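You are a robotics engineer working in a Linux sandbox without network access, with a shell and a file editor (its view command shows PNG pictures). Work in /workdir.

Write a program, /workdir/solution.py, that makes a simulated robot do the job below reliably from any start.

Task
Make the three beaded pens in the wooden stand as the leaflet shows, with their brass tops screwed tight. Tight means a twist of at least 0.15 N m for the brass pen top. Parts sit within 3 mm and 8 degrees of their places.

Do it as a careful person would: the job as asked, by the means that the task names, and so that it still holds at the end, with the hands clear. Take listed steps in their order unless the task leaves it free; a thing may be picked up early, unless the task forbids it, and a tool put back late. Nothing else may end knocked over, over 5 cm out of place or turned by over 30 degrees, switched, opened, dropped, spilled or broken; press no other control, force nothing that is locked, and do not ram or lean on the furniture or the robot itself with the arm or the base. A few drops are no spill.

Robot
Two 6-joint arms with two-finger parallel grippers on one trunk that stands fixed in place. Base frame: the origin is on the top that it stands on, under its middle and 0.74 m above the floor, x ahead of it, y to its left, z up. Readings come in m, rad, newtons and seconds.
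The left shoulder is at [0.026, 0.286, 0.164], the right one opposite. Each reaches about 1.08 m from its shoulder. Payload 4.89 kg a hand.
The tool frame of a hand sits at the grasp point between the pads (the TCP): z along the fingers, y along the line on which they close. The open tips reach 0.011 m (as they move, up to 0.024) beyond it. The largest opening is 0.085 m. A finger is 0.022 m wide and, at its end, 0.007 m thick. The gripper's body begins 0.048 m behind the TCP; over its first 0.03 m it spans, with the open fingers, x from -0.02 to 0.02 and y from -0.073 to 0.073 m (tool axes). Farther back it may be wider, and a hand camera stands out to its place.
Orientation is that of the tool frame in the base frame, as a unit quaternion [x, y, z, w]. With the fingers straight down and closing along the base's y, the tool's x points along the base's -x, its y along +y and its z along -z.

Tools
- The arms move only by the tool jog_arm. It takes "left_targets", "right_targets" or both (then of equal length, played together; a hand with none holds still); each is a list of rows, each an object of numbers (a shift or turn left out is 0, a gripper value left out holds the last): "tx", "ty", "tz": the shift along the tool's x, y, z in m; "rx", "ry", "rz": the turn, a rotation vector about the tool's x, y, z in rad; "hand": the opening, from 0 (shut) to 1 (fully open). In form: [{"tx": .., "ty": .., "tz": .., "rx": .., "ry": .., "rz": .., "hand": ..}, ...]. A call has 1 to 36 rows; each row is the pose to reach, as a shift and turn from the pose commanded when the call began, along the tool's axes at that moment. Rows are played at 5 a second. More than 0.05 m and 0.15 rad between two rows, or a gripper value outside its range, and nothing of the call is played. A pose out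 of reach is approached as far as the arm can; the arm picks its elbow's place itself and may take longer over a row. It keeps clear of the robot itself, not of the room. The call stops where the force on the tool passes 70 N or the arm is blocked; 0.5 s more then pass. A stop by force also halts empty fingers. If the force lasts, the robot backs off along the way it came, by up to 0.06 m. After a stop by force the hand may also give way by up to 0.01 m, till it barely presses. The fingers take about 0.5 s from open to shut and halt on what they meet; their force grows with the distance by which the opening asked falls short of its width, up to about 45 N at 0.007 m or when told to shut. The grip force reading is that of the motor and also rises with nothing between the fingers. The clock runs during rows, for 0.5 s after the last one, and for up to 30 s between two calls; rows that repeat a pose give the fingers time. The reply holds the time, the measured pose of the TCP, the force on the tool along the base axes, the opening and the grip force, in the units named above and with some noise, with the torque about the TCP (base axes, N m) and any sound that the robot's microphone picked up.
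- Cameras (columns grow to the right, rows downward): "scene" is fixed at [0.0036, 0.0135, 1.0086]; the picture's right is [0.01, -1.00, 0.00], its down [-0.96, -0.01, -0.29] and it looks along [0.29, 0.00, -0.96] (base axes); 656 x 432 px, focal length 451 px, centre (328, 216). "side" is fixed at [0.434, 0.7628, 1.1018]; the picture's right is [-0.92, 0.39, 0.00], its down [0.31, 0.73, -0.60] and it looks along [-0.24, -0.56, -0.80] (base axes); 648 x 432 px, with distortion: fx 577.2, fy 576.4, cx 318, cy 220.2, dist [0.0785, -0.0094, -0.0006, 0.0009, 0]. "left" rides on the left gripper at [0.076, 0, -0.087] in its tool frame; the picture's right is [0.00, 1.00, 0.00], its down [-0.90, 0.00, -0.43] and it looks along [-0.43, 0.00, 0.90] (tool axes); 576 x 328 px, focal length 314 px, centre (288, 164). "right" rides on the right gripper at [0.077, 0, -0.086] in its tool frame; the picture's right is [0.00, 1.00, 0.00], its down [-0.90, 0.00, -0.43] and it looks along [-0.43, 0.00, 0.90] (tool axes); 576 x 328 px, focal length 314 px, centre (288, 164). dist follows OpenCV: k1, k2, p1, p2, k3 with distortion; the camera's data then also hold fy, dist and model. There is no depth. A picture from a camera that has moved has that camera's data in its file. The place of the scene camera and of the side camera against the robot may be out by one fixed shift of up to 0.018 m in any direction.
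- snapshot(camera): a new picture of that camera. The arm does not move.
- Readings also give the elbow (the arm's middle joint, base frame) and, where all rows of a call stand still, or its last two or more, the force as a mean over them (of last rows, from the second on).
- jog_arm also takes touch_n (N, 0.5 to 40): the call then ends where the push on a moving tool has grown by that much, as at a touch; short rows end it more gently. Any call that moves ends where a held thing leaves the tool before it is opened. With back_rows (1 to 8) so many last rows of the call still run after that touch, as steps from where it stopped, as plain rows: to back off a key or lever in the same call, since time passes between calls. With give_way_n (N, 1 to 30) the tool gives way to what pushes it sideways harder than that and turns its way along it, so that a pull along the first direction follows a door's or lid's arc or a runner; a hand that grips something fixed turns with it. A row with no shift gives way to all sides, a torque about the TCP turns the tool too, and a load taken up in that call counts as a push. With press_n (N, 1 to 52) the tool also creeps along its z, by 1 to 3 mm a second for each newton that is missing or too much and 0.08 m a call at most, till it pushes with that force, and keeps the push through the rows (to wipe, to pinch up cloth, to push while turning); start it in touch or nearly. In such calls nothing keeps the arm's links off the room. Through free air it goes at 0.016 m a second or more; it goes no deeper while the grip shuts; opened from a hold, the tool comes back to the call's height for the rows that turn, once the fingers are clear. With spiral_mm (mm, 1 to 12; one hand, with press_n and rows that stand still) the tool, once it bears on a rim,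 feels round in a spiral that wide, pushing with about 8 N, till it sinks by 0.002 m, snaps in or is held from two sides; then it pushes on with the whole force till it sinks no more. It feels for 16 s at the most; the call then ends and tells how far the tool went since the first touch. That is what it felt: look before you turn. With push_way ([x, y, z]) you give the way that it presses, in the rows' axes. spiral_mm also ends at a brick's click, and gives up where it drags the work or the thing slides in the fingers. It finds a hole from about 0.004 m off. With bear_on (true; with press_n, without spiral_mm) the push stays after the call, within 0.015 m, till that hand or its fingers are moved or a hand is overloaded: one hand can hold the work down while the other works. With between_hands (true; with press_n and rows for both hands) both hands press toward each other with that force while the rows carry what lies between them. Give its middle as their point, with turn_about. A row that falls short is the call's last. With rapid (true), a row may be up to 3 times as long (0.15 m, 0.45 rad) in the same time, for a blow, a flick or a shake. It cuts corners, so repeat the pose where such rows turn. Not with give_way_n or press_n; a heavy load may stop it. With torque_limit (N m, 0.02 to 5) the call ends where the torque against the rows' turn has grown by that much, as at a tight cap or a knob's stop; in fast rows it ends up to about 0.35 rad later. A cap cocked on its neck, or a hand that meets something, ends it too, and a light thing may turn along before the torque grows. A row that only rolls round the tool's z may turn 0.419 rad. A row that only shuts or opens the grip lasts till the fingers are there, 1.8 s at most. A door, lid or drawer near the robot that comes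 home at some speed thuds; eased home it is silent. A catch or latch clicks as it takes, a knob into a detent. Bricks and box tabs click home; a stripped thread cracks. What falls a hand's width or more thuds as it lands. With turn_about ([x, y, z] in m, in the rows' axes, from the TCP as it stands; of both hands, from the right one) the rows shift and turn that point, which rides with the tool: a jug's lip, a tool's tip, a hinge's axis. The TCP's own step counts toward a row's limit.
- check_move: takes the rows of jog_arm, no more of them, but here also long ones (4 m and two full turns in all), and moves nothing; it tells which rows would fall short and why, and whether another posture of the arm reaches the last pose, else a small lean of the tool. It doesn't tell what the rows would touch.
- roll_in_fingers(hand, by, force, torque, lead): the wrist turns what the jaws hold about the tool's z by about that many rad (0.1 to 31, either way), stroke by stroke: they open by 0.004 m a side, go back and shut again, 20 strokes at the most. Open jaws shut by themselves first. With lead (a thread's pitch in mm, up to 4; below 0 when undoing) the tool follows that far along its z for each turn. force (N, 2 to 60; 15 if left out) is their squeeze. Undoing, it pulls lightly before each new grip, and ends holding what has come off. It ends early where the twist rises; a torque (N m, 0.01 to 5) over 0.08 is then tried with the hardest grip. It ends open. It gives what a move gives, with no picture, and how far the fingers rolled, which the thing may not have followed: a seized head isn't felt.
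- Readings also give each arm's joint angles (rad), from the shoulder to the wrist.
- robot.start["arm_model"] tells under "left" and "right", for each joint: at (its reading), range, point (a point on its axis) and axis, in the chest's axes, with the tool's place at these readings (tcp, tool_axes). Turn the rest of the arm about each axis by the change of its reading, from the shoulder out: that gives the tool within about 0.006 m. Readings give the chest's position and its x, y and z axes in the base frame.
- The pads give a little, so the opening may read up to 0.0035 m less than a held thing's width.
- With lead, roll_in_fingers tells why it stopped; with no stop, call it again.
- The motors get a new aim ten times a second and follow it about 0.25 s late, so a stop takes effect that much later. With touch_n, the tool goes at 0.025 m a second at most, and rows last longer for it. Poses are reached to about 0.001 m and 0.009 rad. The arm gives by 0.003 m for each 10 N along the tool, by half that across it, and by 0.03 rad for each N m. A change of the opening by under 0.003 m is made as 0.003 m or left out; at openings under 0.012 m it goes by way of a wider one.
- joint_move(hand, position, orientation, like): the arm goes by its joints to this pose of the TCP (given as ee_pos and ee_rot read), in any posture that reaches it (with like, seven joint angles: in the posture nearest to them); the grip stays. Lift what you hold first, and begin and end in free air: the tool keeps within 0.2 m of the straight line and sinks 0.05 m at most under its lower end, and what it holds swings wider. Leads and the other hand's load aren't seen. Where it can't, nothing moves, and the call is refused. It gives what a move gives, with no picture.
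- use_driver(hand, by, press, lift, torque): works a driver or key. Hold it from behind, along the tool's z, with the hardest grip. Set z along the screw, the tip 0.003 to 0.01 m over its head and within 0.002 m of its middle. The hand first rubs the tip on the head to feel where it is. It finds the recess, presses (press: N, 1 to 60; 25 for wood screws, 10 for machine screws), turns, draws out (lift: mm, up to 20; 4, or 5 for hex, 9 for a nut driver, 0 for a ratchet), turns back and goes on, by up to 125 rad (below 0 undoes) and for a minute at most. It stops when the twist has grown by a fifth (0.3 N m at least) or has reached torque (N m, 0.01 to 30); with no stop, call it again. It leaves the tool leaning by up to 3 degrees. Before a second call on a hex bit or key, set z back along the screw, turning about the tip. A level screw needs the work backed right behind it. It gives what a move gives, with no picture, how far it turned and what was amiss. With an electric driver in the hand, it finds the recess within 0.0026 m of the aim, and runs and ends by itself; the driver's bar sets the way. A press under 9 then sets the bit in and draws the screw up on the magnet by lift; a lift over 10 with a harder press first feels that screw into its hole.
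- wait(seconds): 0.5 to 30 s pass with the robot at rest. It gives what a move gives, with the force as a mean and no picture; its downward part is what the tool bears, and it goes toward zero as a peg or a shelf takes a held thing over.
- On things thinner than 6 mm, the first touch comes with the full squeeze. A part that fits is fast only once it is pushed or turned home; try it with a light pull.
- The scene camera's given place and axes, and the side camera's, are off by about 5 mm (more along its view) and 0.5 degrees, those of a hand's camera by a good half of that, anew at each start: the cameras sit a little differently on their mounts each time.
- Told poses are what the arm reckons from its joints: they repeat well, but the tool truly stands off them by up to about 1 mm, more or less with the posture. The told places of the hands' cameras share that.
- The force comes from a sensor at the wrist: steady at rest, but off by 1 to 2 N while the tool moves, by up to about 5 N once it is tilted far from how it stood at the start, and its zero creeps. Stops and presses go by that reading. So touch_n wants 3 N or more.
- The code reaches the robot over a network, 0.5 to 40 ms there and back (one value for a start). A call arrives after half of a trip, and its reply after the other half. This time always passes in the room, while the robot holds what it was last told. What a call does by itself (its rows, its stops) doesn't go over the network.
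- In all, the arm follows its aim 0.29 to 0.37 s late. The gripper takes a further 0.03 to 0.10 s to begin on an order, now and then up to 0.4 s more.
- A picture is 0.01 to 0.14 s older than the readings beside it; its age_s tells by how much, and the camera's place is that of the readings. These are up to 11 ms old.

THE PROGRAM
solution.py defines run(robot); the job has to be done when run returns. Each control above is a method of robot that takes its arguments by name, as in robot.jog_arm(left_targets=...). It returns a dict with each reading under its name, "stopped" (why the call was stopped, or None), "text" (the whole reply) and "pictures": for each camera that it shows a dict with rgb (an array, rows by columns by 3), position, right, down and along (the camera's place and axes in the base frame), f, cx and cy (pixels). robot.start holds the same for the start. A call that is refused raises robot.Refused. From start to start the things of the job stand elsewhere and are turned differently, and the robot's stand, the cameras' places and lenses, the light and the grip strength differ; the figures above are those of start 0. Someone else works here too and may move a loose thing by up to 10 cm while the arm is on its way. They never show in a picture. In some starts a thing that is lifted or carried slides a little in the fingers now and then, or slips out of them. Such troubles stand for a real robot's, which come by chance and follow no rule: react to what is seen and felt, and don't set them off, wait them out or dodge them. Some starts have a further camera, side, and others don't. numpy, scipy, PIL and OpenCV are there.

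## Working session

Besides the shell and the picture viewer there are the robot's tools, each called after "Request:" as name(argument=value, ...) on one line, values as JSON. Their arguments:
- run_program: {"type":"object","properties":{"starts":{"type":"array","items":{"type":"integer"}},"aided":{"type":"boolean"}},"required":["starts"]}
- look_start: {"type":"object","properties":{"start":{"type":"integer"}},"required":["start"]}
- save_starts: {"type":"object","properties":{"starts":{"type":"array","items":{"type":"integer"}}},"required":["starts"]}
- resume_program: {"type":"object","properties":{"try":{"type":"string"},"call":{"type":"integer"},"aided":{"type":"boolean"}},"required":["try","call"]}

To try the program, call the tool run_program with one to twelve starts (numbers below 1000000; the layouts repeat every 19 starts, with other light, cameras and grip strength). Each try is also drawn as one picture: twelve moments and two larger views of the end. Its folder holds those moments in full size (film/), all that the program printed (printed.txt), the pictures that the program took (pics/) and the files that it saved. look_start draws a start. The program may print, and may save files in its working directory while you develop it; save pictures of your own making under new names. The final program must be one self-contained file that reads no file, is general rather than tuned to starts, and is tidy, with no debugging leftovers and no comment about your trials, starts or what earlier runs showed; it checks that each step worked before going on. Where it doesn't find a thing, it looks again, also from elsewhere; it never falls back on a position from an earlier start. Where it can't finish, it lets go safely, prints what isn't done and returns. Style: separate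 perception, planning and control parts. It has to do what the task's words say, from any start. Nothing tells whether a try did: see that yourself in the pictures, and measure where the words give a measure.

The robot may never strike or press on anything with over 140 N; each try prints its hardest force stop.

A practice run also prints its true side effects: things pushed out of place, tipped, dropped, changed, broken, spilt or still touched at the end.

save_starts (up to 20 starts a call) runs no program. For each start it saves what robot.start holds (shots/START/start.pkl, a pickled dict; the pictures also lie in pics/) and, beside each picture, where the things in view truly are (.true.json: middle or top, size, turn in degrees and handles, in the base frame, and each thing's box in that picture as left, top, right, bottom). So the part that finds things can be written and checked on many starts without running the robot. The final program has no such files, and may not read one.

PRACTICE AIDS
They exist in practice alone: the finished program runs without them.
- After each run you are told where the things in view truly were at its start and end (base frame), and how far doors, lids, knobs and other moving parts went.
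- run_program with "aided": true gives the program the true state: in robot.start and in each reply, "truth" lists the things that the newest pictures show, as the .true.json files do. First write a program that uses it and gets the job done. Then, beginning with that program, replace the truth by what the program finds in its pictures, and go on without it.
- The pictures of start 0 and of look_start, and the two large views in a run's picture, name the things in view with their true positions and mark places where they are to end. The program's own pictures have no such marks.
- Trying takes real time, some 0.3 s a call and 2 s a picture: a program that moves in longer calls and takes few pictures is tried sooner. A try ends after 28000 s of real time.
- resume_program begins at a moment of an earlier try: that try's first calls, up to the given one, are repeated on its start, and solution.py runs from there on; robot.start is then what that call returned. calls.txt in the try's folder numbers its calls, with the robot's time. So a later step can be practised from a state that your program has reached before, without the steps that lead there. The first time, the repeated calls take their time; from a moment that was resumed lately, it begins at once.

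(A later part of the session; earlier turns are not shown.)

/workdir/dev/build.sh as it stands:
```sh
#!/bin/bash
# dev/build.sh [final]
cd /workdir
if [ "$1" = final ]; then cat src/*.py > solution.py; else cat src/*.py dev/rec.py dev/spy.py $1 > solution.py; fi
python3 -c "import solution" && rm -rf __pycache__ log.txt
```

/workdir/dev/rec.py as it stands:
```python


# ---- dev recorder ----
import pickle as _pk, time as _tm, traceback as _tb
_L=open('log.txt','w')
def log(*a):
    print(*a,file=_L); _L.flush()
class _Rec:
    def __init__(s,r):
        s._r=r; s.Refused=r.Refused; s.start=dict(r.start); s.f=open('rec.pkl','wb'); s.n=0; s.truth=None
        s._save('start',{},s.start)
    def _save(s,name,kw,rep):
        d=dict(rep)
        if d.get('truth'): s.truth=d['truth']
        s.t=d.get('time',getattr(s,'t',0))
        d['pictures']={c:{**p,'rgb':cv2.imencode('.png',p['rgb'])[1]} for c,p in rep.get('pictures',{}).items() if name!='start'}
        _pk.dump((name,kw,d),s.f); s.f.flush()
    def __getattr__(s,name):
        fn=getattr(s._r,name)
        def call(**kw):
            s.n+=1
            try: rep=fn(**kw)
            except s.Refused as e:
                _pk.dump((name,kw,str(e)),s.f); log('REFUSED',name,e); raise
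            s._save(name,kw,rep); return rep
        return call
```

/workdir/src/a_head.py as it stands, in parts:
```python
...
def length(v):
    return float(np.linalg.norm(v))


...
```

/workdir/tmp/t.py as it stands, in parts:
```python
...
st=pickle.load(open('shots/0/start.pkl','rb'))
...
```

```bash
cd /workdir && dev/L 021 230 | grep stroke | sed 's/np.float64//g; s/stopped in row/row/' | python3 -c "
import sys,re
for l in sys.stdin: print(re.sub(r'(\d\.\d{3})\d+',r'\1',l).rstrip()[:150])" | awk 'NR<=14 || NR>26'; ls runs/021_start0; cat runs/021_start0/printed.txt
```

```text
  #472 t825 stroke ((5.759), 0.4, 0.07) -> (5.756, 0.0, None) z 167.3 F [0.7, 0.3, 1.2]
  #477 t836 stroke ((5.759), 0.4, 0.07) -> (5.765, 0.000, None) z 166.1 F [0.2, 0.4, 0.6]
  #482 t848 stroke ((5.759), 0.4, 0.07) -> (5.762, 0.030, None) z 165.6 F [-0.2, 0.0, 0.2]
  #487 t861 stroke ((5.759), 0.4, 0.07) -> (5.761, 0.020, None) z 165.0 F [0.3, 0.5, 1.0]
  #492 t873 stroke ((5.759), 0.4, 0.07) -> (5.759, 0.009, None) z 164.1 F [-0.8, -0.1, 1.8]
  #497 t884 stroke ((5.759), 0.4, 0.07) -> (5.754, 0.029, None) z 163.7 F [0.2, 0.5, 0.6]
  #502 t895 stroke ((5.759), 0.4, 0.07) -> (2.864, 0.019, 'row 11 (right hand): the torque grew by the amount asked; the commanded pose is now the mea
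  #507 t903 stroke (1.6, 0.05, 0.19) -> (0.333, -0.069, 'row 9 (right hand): the torque grew by the amount asked; the commanded pose is now the measur
  #535 t953 stroke ((1.570), 0.4, 0.07) -> (1.575, 0.000, None) z 167.9 F [0.1, -0.4, 3.9]
  #540 t960 stroke ((1.570), 0.4, 0.07) -> (1.573, 0.011, None) z 167.3 F [0.8, 3.1, 1.3]
  #545 t967 stroke ((1.570), 0.4, 0.07) -> (1.572, 0.019, None) z 167.0 F [0.7, 0.5, 0.6]
  #550 t973 stroke ((1.570), 0.4, 0.07) -> (1.569, -0.008, None) z 166.6 F [0.9, 1.4, 0.8]
  #555 t980 stroke ((1.570), 0.4, 0.07) -> (1.573, 0.010, None) z 166.2 F [0.2, -0.2, 1.4]
  #560 t986 stroke ((1.570), 0.4, 0.07) -> (1.571, 0.009, None) z 167.1 F [0.8, 2.8, 3.7]
  #625 t1074 stroke ((1.570), 0.4, 0.07) -> (1.569, 0.000, None) z 165.0 F [1.0, 0.2, 3.8]
  #630 t1080 stroke ((1.570), 0.4, 0.07) -> (1.571, 0.020, None) z 164.9 F [1.2, 3.0, 1.1]
  #635 t1087 stroke ((1.570), 0.4, 0.07) -> (1.573, 0.021, None) z 164.4 F [1.4, 1.8, 3.0]
  #640 t1094 stroke ((1.570), 0.4, 0.07) -> (1.569, 0.000, None) z 164.2 F [1.3, 0.2, 1.0]
  #645 t1100 stroke ((1.570), 0.4, 0.07) -> (1.569, 0.000, None) z 163.7 F [0.7, 2.5, 3.7]
  #650 t1107 stroke ((1.570), 0.4, 0.07) -> (1.393, -0.091, 'row 5 (right hand): the torque grew by the amount asked; the commanded pose is now the me
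  #655 t1114 stroke ((1.570), 0.05, 0.19) -> (0.233, -0.109, 'row 8 (right hand): the torque grew by the amount asked; the commanded pose is now the m
  #682 t1175 stroke ((5.759), 0.4, 0.07) -> (5.76, 0.000, None) z 166.9 F [-0.2, 0.5, 0.5]
  #687 t1187 stroke ((5.759), 0.4, 0.07) -> (5.761, 0.018, None) z 165.9 F [-0.1, -0.1, 0.2]
  #692 t1199 stroke ((5.759), 0.4, 0.07) -> (5.755, 0.018, None) z 165.3 F [-0.4, 0.6, 0.8]
  #697 t1212 stroke ((5.759), 0.4, 0.07) -> (5.758, 0.007, None) z 164.8 F [-0.5, 0.0, 0.5]
  #702 t1223 stroke ((5.759), 0.4, 0.07) -> (5.758, 0.013, None) z 164.3 F [0.0, 1.2, 0.6]
  #707 t1234 stroke ((5.759), 0.4, 0.07) -> (4.166, -0.000, 'row 14 (left hand): the torque grew by the amount asked; the commanded pose is now the me
  #712 t1247 stroke (1.6, 0.05, 0.19) -> (1.591, 0.018, None) z 163.5 F [-0.5, 0.3, 0.0]
  #717 t1260 stroke (1.6, 0.05, 0.19) -> (1.595, 0.000, None) z 163.2 F [-0.7, 0.3, 0.2]
  #722 t1272 stroke (1.6, 0.05, 0.19) -> (1.351, 0.007, 'row 30 (left hand): the torque grew by the amount asked; the commanded pose is now the measur
calls.txt
film
film.png
log.txt
pics
printed.txt
rec.pkl
solution.py
```

View /workdir/runs/021_start0/film.png

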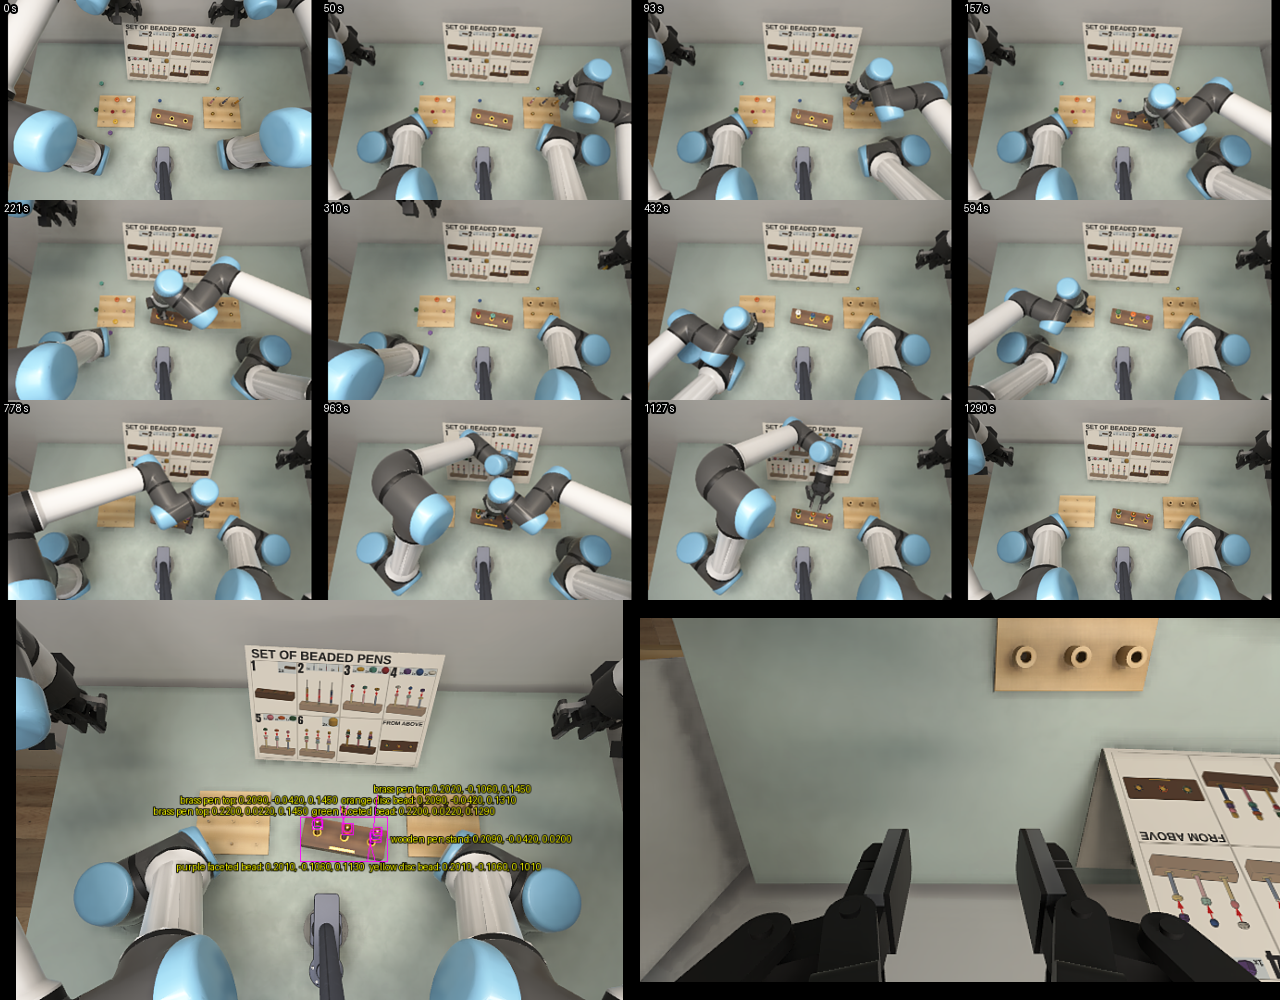

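```bash
cd /workdir && dev/C 021 500 509 | cut -c1-260; cat > dev/e11.py <<'E'
def run(robot):
    r=_Rec(robot); h='right'; st={'a':0}
    def rel():
        T=r.snapshot(camera='side')['truth']
        top=min((t for t in T if 'top' in t['name']),key=lambda t:length(np.array(t['centre'][:2])-[.22,.023]))
        pen=[t for t in T if 'gold' in t['name']][0]
        return 'top %s pen %s rel %.0f z %s'%(top['yaw'],pen['yaw'],(top['yaw']-pen['yaw']+180)%360-180,top['centre'][2])
    def step(d,n=3,snap=True):
        rep=r.jog_arm(right_targets=[{'rz':d}]*n); st['a']+=d
        log('%.2f roll %.3f Tz R %.3f L %s'%(st['a'],rep['right_joint angles'][-1],rep['right_torque'][2],rep['left_torque']),rel() if snap else '',rep['stopped'] or '',[l for l in rep['text'].split('\n') if 'sound' in l or 'heard' in l])
    def hand(v):
        rep=r.jog_arm(right_targets=[{'hand':v}]); log('hand',v,rep['right_opening'],rep['right_finger_force'],rep['right_torque'],rep['left_torque'],rel())
    log(rel()); hand(0)
    for i in range(12): step(.05)
    hand(.29); hand(0)
    for i in range(8): step(-.04)
    for i in range(4): step(-.12)
    hand(.29); hand(0)
    for i in range(14): step(.08)
    hand(.29)
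E
dev/build.sh dev/e11.py
```

```text
#500 jog_arm {'right_targets': "2 rows last {'tx': -0.0007, 'ty': 0.0002, 'tz': -0.0003}"}
   t 890.6 [0.219, 0.0224, 0.1645] F [0.2, 0.3, 0.6] T [-0.04, 0.04, 0.0] o 0.0252
#501 jog_arm {'right_targets': '1 rows last {}'}
   t 891.7 [0.2191, 0.0224, 0.1646] F [0.4, 0.3, 0.9] T [-0.06, 0.04, 0.01] o 0.016
#502 jog_arm {'right_targets': "16 rows last {'tz': np.float64(0.0008), 'rz': 5.7596}", 'torque_limit': 0.07}
   t 895.0 [0.2197, 0.0224, 0.1641] F [-1.1, -1.8, 1.5] T [-0.1, 0.09, 0.02] o 0.0156
    stopped in row 11 (right hand): the torque grew by the amount asked; the commanded pose is now the measured one
#503 jog_arm {'right_targets': "1 rows last {'hand': 0.2931}"}
   t 896.1 [0.2201, 0.0235, 0.164] F [0.1, 0.4, 0.8] T [-0.05, 0.02, 0.01] o 0.0245
#504 jog_arm {'right_targets': "8 rows last {'rz': -2.864}"}
   t 898.4 [0.2201, 0.0236, 0.1639] F [0.1, 0.2, 0.6] T [-0.01, 0.02, 0.01] o 0.0245
#505 jog_arm {'right_targets': "2 rows last {'tx': -0.0005, 'ty': 0.0004, 'tz': 0.0004, 'rx': 0.001, 'ry': -0.0077, 'rz': 0.0444}"}
   t 899.5 [0.2201, 0.0226, 0.1639] F [0.6, 0.7, 0.8] T [-0.09, 0.09, 0.01] o 0.0245
#506 jog_arm {'right_targets': '1 rows last {}'}
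   t 900.6 [0.2201, 0.0226, 0.164] F [0.0, 0.5, 0.9] T [-0.04, 0.05, 0.0] o 0.0156
#507 jog_arm {'right_targets': "34 rows last {'tz': 0.0004, 'rz': 1.6}", 'torque_limit': 0.19}
   t 903.4 [0.2201, 0.0227, 0.1639] F [0.3, 0.2, 1.5] T [-0.01, 0.05, -0.06] o 0.0156
    stopped in row 9 (right hand): the torque grew by the amount asked; the commanded pose is now the measured one
#508 jog_arm {'right_targets': "1 rows last {'hand': 0.2931}"}
   t 904.5 [0.2201, 0.0227, 0.1638] F [0.2, 0.1, 1.2] T [0.0, 0.03, 0.01] o 0.0248
#509 jog_arm {'right_targets': "7 rows last {'tx': 0.0004, 'ty': -0.0001, 'tz': -0.05}"}
   t 906.6 [0.2208, 0.0221, 0.2138] F [0.2, 0.1, 0.7] T [0.0, 0.03, 0.0] o 0.0248
```

Request:
resume_program(try="021_start0", call=505, aided=true)

```text
start 0: the program ran to its end; ended at 956 s after 89 calls; force stops 0; side effects: pn pen0 is still touched; picture: runs/022_start0/film.png
truly, at the start (base frame, m): wooden pen stand middle [0.209, -0.041, 0.02], turned -100.0 degrees; red round bead middle [0.244, 0.248, 0.016], turned 38.0 degrees; white disc bead middle [0.305, 0.17, 0.018], turned -90.0 degrees; green faceted bead middle [0.255, 0.332, 0.007], turned 65.0 degrees; gold beadable pen middle [0.29, -0.35, 0.075], turned -90.0 degrees; teal faceted bead middle [0.394, 0.318, 0.007], turned -153.0 degrees; blue round bead middle [0.306, 0.017, 0.008], turned -170.0 degrees; orange disc bead middle [0.305, 0.23, 0.018], turned -90.0 degrees; pink beadable pen middle [0.29, -0.23, 0.075], turned -90.0 degrees; yellow disc bead middle [0.195, 0.23, 0.018], turned -90.0 degrees; purple faceted bead middle [0.142, 0.253, 0.007], turned 156.0 degrees; pink round bead middle [0.247, 0.192, 0.016], turned -170.0 degrees; blue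 beadable pen middle [0.29, -0.29, 0.075], turned -90.0 degrees; brass pen top middle [0.375, -0.28, 0.008], turned 44.0 degrees; brass pen top middle [0.241, -0.243, 0.016], turned -9.0 degrees; brass pen top middle [0.238, -0.333, 0.016], turned 167.0 degrees
truly, at the end (base frame, m): wooden pen stand middle [0.209, -0.041, 0.02], turned -100.0 degrees; red round bead middle [0.22, 0.023, 0.104], turned -15.0 degrees; white disc bead middle [0.22, 0.023, 0.117], turned -158.0 degrees; green faceted bead middle [0.219, 0.022, 0.129], turned 13.0 degrees; gold beadable pen middle [0.22, 0.023, 0.075], turned -62.0 degrees; teal faceted bead middle [0.209, -0.041, 0.103], turned 150.0 degrees; blue round bead middle [0.208, -0.041, 0.118], turned -148.0 degrees; orange disc bead middle [0.209, -0.041, 0.131], turned -136.0 degrees; pink beadable pen middle [0.209, -0.041, 0.075], turned -45.0 degrees; yellow disc bead middle [0.201, -0.106, 0.101], turned -90.0 degrees; purple faceted bead middle [0.201, -0.107, 0.113], turned 120.0 degrees; pink round bead middle [0.201, -0.107, 0.128], turned 162.0 degrees; blue beadable pen middle [0.2, -0.106, 0.075], turned -104.0 degrees; brass pen top middle [0.209, -0.041, 0.149], turned 89.0 degrees; brass pen top middle [0.219, 0.022, 0.145], turned 145.0 degrees; bead board middle [0.25, 0.23, 0.01], turned -90.0 degrees
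```

```bash
cd /workdir && cat runs/022_start0/log.txt | cut -c1-130
```

```text
top -143.0 pen -15.0 rel -128 z 0.145
hand 0 0.0156 44.9 [-0.06, 0.07, 0.0] [0.12, 0.04, -0.2] top -143.0 pen -15.0 rel -128 z 0.145
0.05 roll -2.946 Tz R 0.010 L [0.15, -0.04, -0.17] top -146.0 pen -15.0 rel -131 z 0.145  []
0.10 roll -2.894 Tz R 0.050 L [0.09, 0.01, -0.23] top -149.0 pen -15.0 rel -134 z 0.145  []
0.15 roll -2.848 Tz R 0.070 L [0.07, 0.01, -0.22] top -151.0 pen -15.0 rel -136 z 0.145  []
0.20 roll -2.800 Tz R 0.110 L [0.08, 0.0, -0.26] top -154.0 pen -15.0 rel -139 z 0.145  []
0.25 roll -2.747 Tz R 0.140 L [0.09, 0.04, -0.38] top -157.0 pen -15.0 rel -142 z 0.145  []
0.30 roll -2.697 Tz R 0.170 L [0.06, 0.02, -0.34] top -160.0 pen -15.0 rel -145 z 0.145  []
0.35 roll -2.649 Tz R 0.200 L [0.05, 0.03, -0.38] top -163.0 pen -15.0 rel -148 z 0.145  []
0.40 roll -2.604 Tz R 0.220 L [0.08, 0.02, -0.4] top -165.0 pen -16.0 rel -149 z 0.145  []
0.45 roll -2.555 Tz R 0.250 L [0.07, -0.02, -0.39] top -168.0 pen -16.0 rel -152 z 0.145  []
0.50 roll -2.498 Tz R 0.250 L [0.05, 0.03, -0.45] top -171.0 pen -18.0 rel -153 z 0.145  []
0.55 roll -2.452 Tz R 0.240 L [0.07, -0.02, -0.4] top -174.0 pen -20.0 rel -154 z 0.145  []
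0.60 roll -2.407 Tz R 0.220 L [0.08, 0.03, -0.4] top -176.0 pen -23.0 rel -153 z 0.145  []
hand 0.29 0.0248 0.0 [0.0, 0.06, 0.01] [0.05, 0.05, -0.17] top -176.0 pen -22.0 rel -154 z 0.145
hand 0 0.016 44.6 [-0.03, 0.02, 0.01] [0.08, 0.0, -0.17] top -176.0 pen -22.0 rel -154 z 0.145
0.56 roll -2.428 Tz R -0.150 L [0.06, 0.01, 0.01] top -175.0 pen -22.0 rel -153 z 0.145  []
0.52 roll -2.470 Tz R -0.160 L [0.09, -0.02, 0.02] top -175.0 pen -22.0 rel -153 z 0.145  []
0.48 roll -2.508 Tz R -0.150 L [0.09, 0.0, 0.02] top -175.0 pen -22.0 rel -153 z 0.145  []
0.44 roll -2.548 Tz R -0.150 L [0.09, -0.01, 0.03] top -175.0 pen -22.0 rel -153 z 0.145  []
0.40 roll -2.590 Tz R -0.150 L [0.1, 0.01, -0.02] top -175.0 pen -22.0 rel -153 z 0.145  []
0.36 roll -2.632 Tz R -0.120 L [0.13, -0.04, -0.03] top -175.0 pen -22.0 rel -153 z 0.145  []
0.32 roll -2.670 Tz R -0.150 L [0.09, -0.03, -0.02] top -174.0 pen -21.0 rel -153 z 0.145  []
0.28 roll -2.710 Tz R -0.180 L [0.14, -0.04, 0.02] top -174.0 pen -21.0 rel -153 z 0.145  []
0.16 roll -2.831 Tz R -0.180 L [0.09, 0.01, 0.02] top -168.0 pen -15.0 rel -153 z 0.145  []
0.04 roll -2.946 Tz R -0.220 L [0.11, 0.02, 0.06] top -162.0 pen -9.0 rel -153 z 0.145  []
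-0.08 roll -3.054 Tz R -0.230 L [0.05, -0.14, 0.05] top -156.0 pen -5.0 rel -151 z 0.145  []
-0.20 roll -3.054 Tz R -0.210 L [0.07, -0.16, 0.04] top -156.0 pen -5.0 rel -151 z 0.145  []
hand 0.29 0.0245 0.0 [-0.02, 0.07, 0.0] [0.11, 0.05, -0.2] top -157.0 pen -5.0 rel -152 z 0.145
hand 0 0.0156 44.8 [-0.15, 0.0, -0.01] [0.04, -0.06, -0.25] top -157.0 pen -5.0 rel -152 z 0.145
-0.12 roll -2.985 Tz R 0.190 L [0.03, -0.07, -0.4] top -160.0 pen -8.0 rel -152 z 0.145  []
-0.04 roll -2.909 Tz R 0.210 L [0.03, -0.08, -0.42] top -163.0 pen -11.0 rel -152 z 0.145  []
0.04 roll -2.822 Tz R 0.240 L [-0.06, -0.08, -0.47] top -167.0 pen -15.0 rel -152 z 0.145  []
0.12 roll -2.749 Tz R 0.210 L [-0.02, -0.03, -0.43] top -171.0 pen -18.0 rel -153 z 0.145  []
0.20 roll -2.662 Tz R 0.200 L [-0.07, -0.08, -0.41] top -176.0 pen -22.0 rel -154 z 0.145  []
0.28 roll -2.585 Tz R 0.190 L [-0.01, -0.06, -0.38] top 180.0 pen -27.0 rel -153 z 0.145  []
0.36 roll -2.508 Tz R 0.200 L [-0.03, 0.0, -0.4] top 175.0 pen -31.0 rel -154 z 0.145  []
0.44 roll -2.431 Tz R 0.230 L [-0.06, -0.07, -0.41] top 171.0 pen -35.0 rel -154 z 0.145  []
0.52 roll -2.347 Tz R 0.260 L [-0.05, -0.08, -0.44] top 166.0 pen -40.0 rel -154 z 0.145  []
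0.60 roll -2.271 Tz R 0.220 L [-0.05, -0.08, -0.36] top 162.0 pen -44.0 rel -154 z 0.145  []
0.68 roll -2.190 Tz R 0.190 L [-0.03, -0.02, -0.36] top 157.0 pen -49.0 rel -154 z 0.145  []
0.76 roll -2.108 Tz R 0.180 L [-0.03, -0.13, -0.35] top 153.0 pen -54.0 rel -153 z 0.145  []
0.84 roll -2.028 Tz R 0.230 L [-0.17, -0.04, -0.38] top 148.0 pen -58.0 rel -154 z 0.145  []
0.92 roll -1.951 Tz R 0.240 L [-0.15, 0.01, -0.42] top 144.0 pen -62.0 rel -154 z 0.145  []
hand 0.29 0.0245 0.1 [0.0, 0.06, 0.01] [0.09, 0.0, -0.18] top 145.0 pen -62.0 rel -153 z 0.145
```

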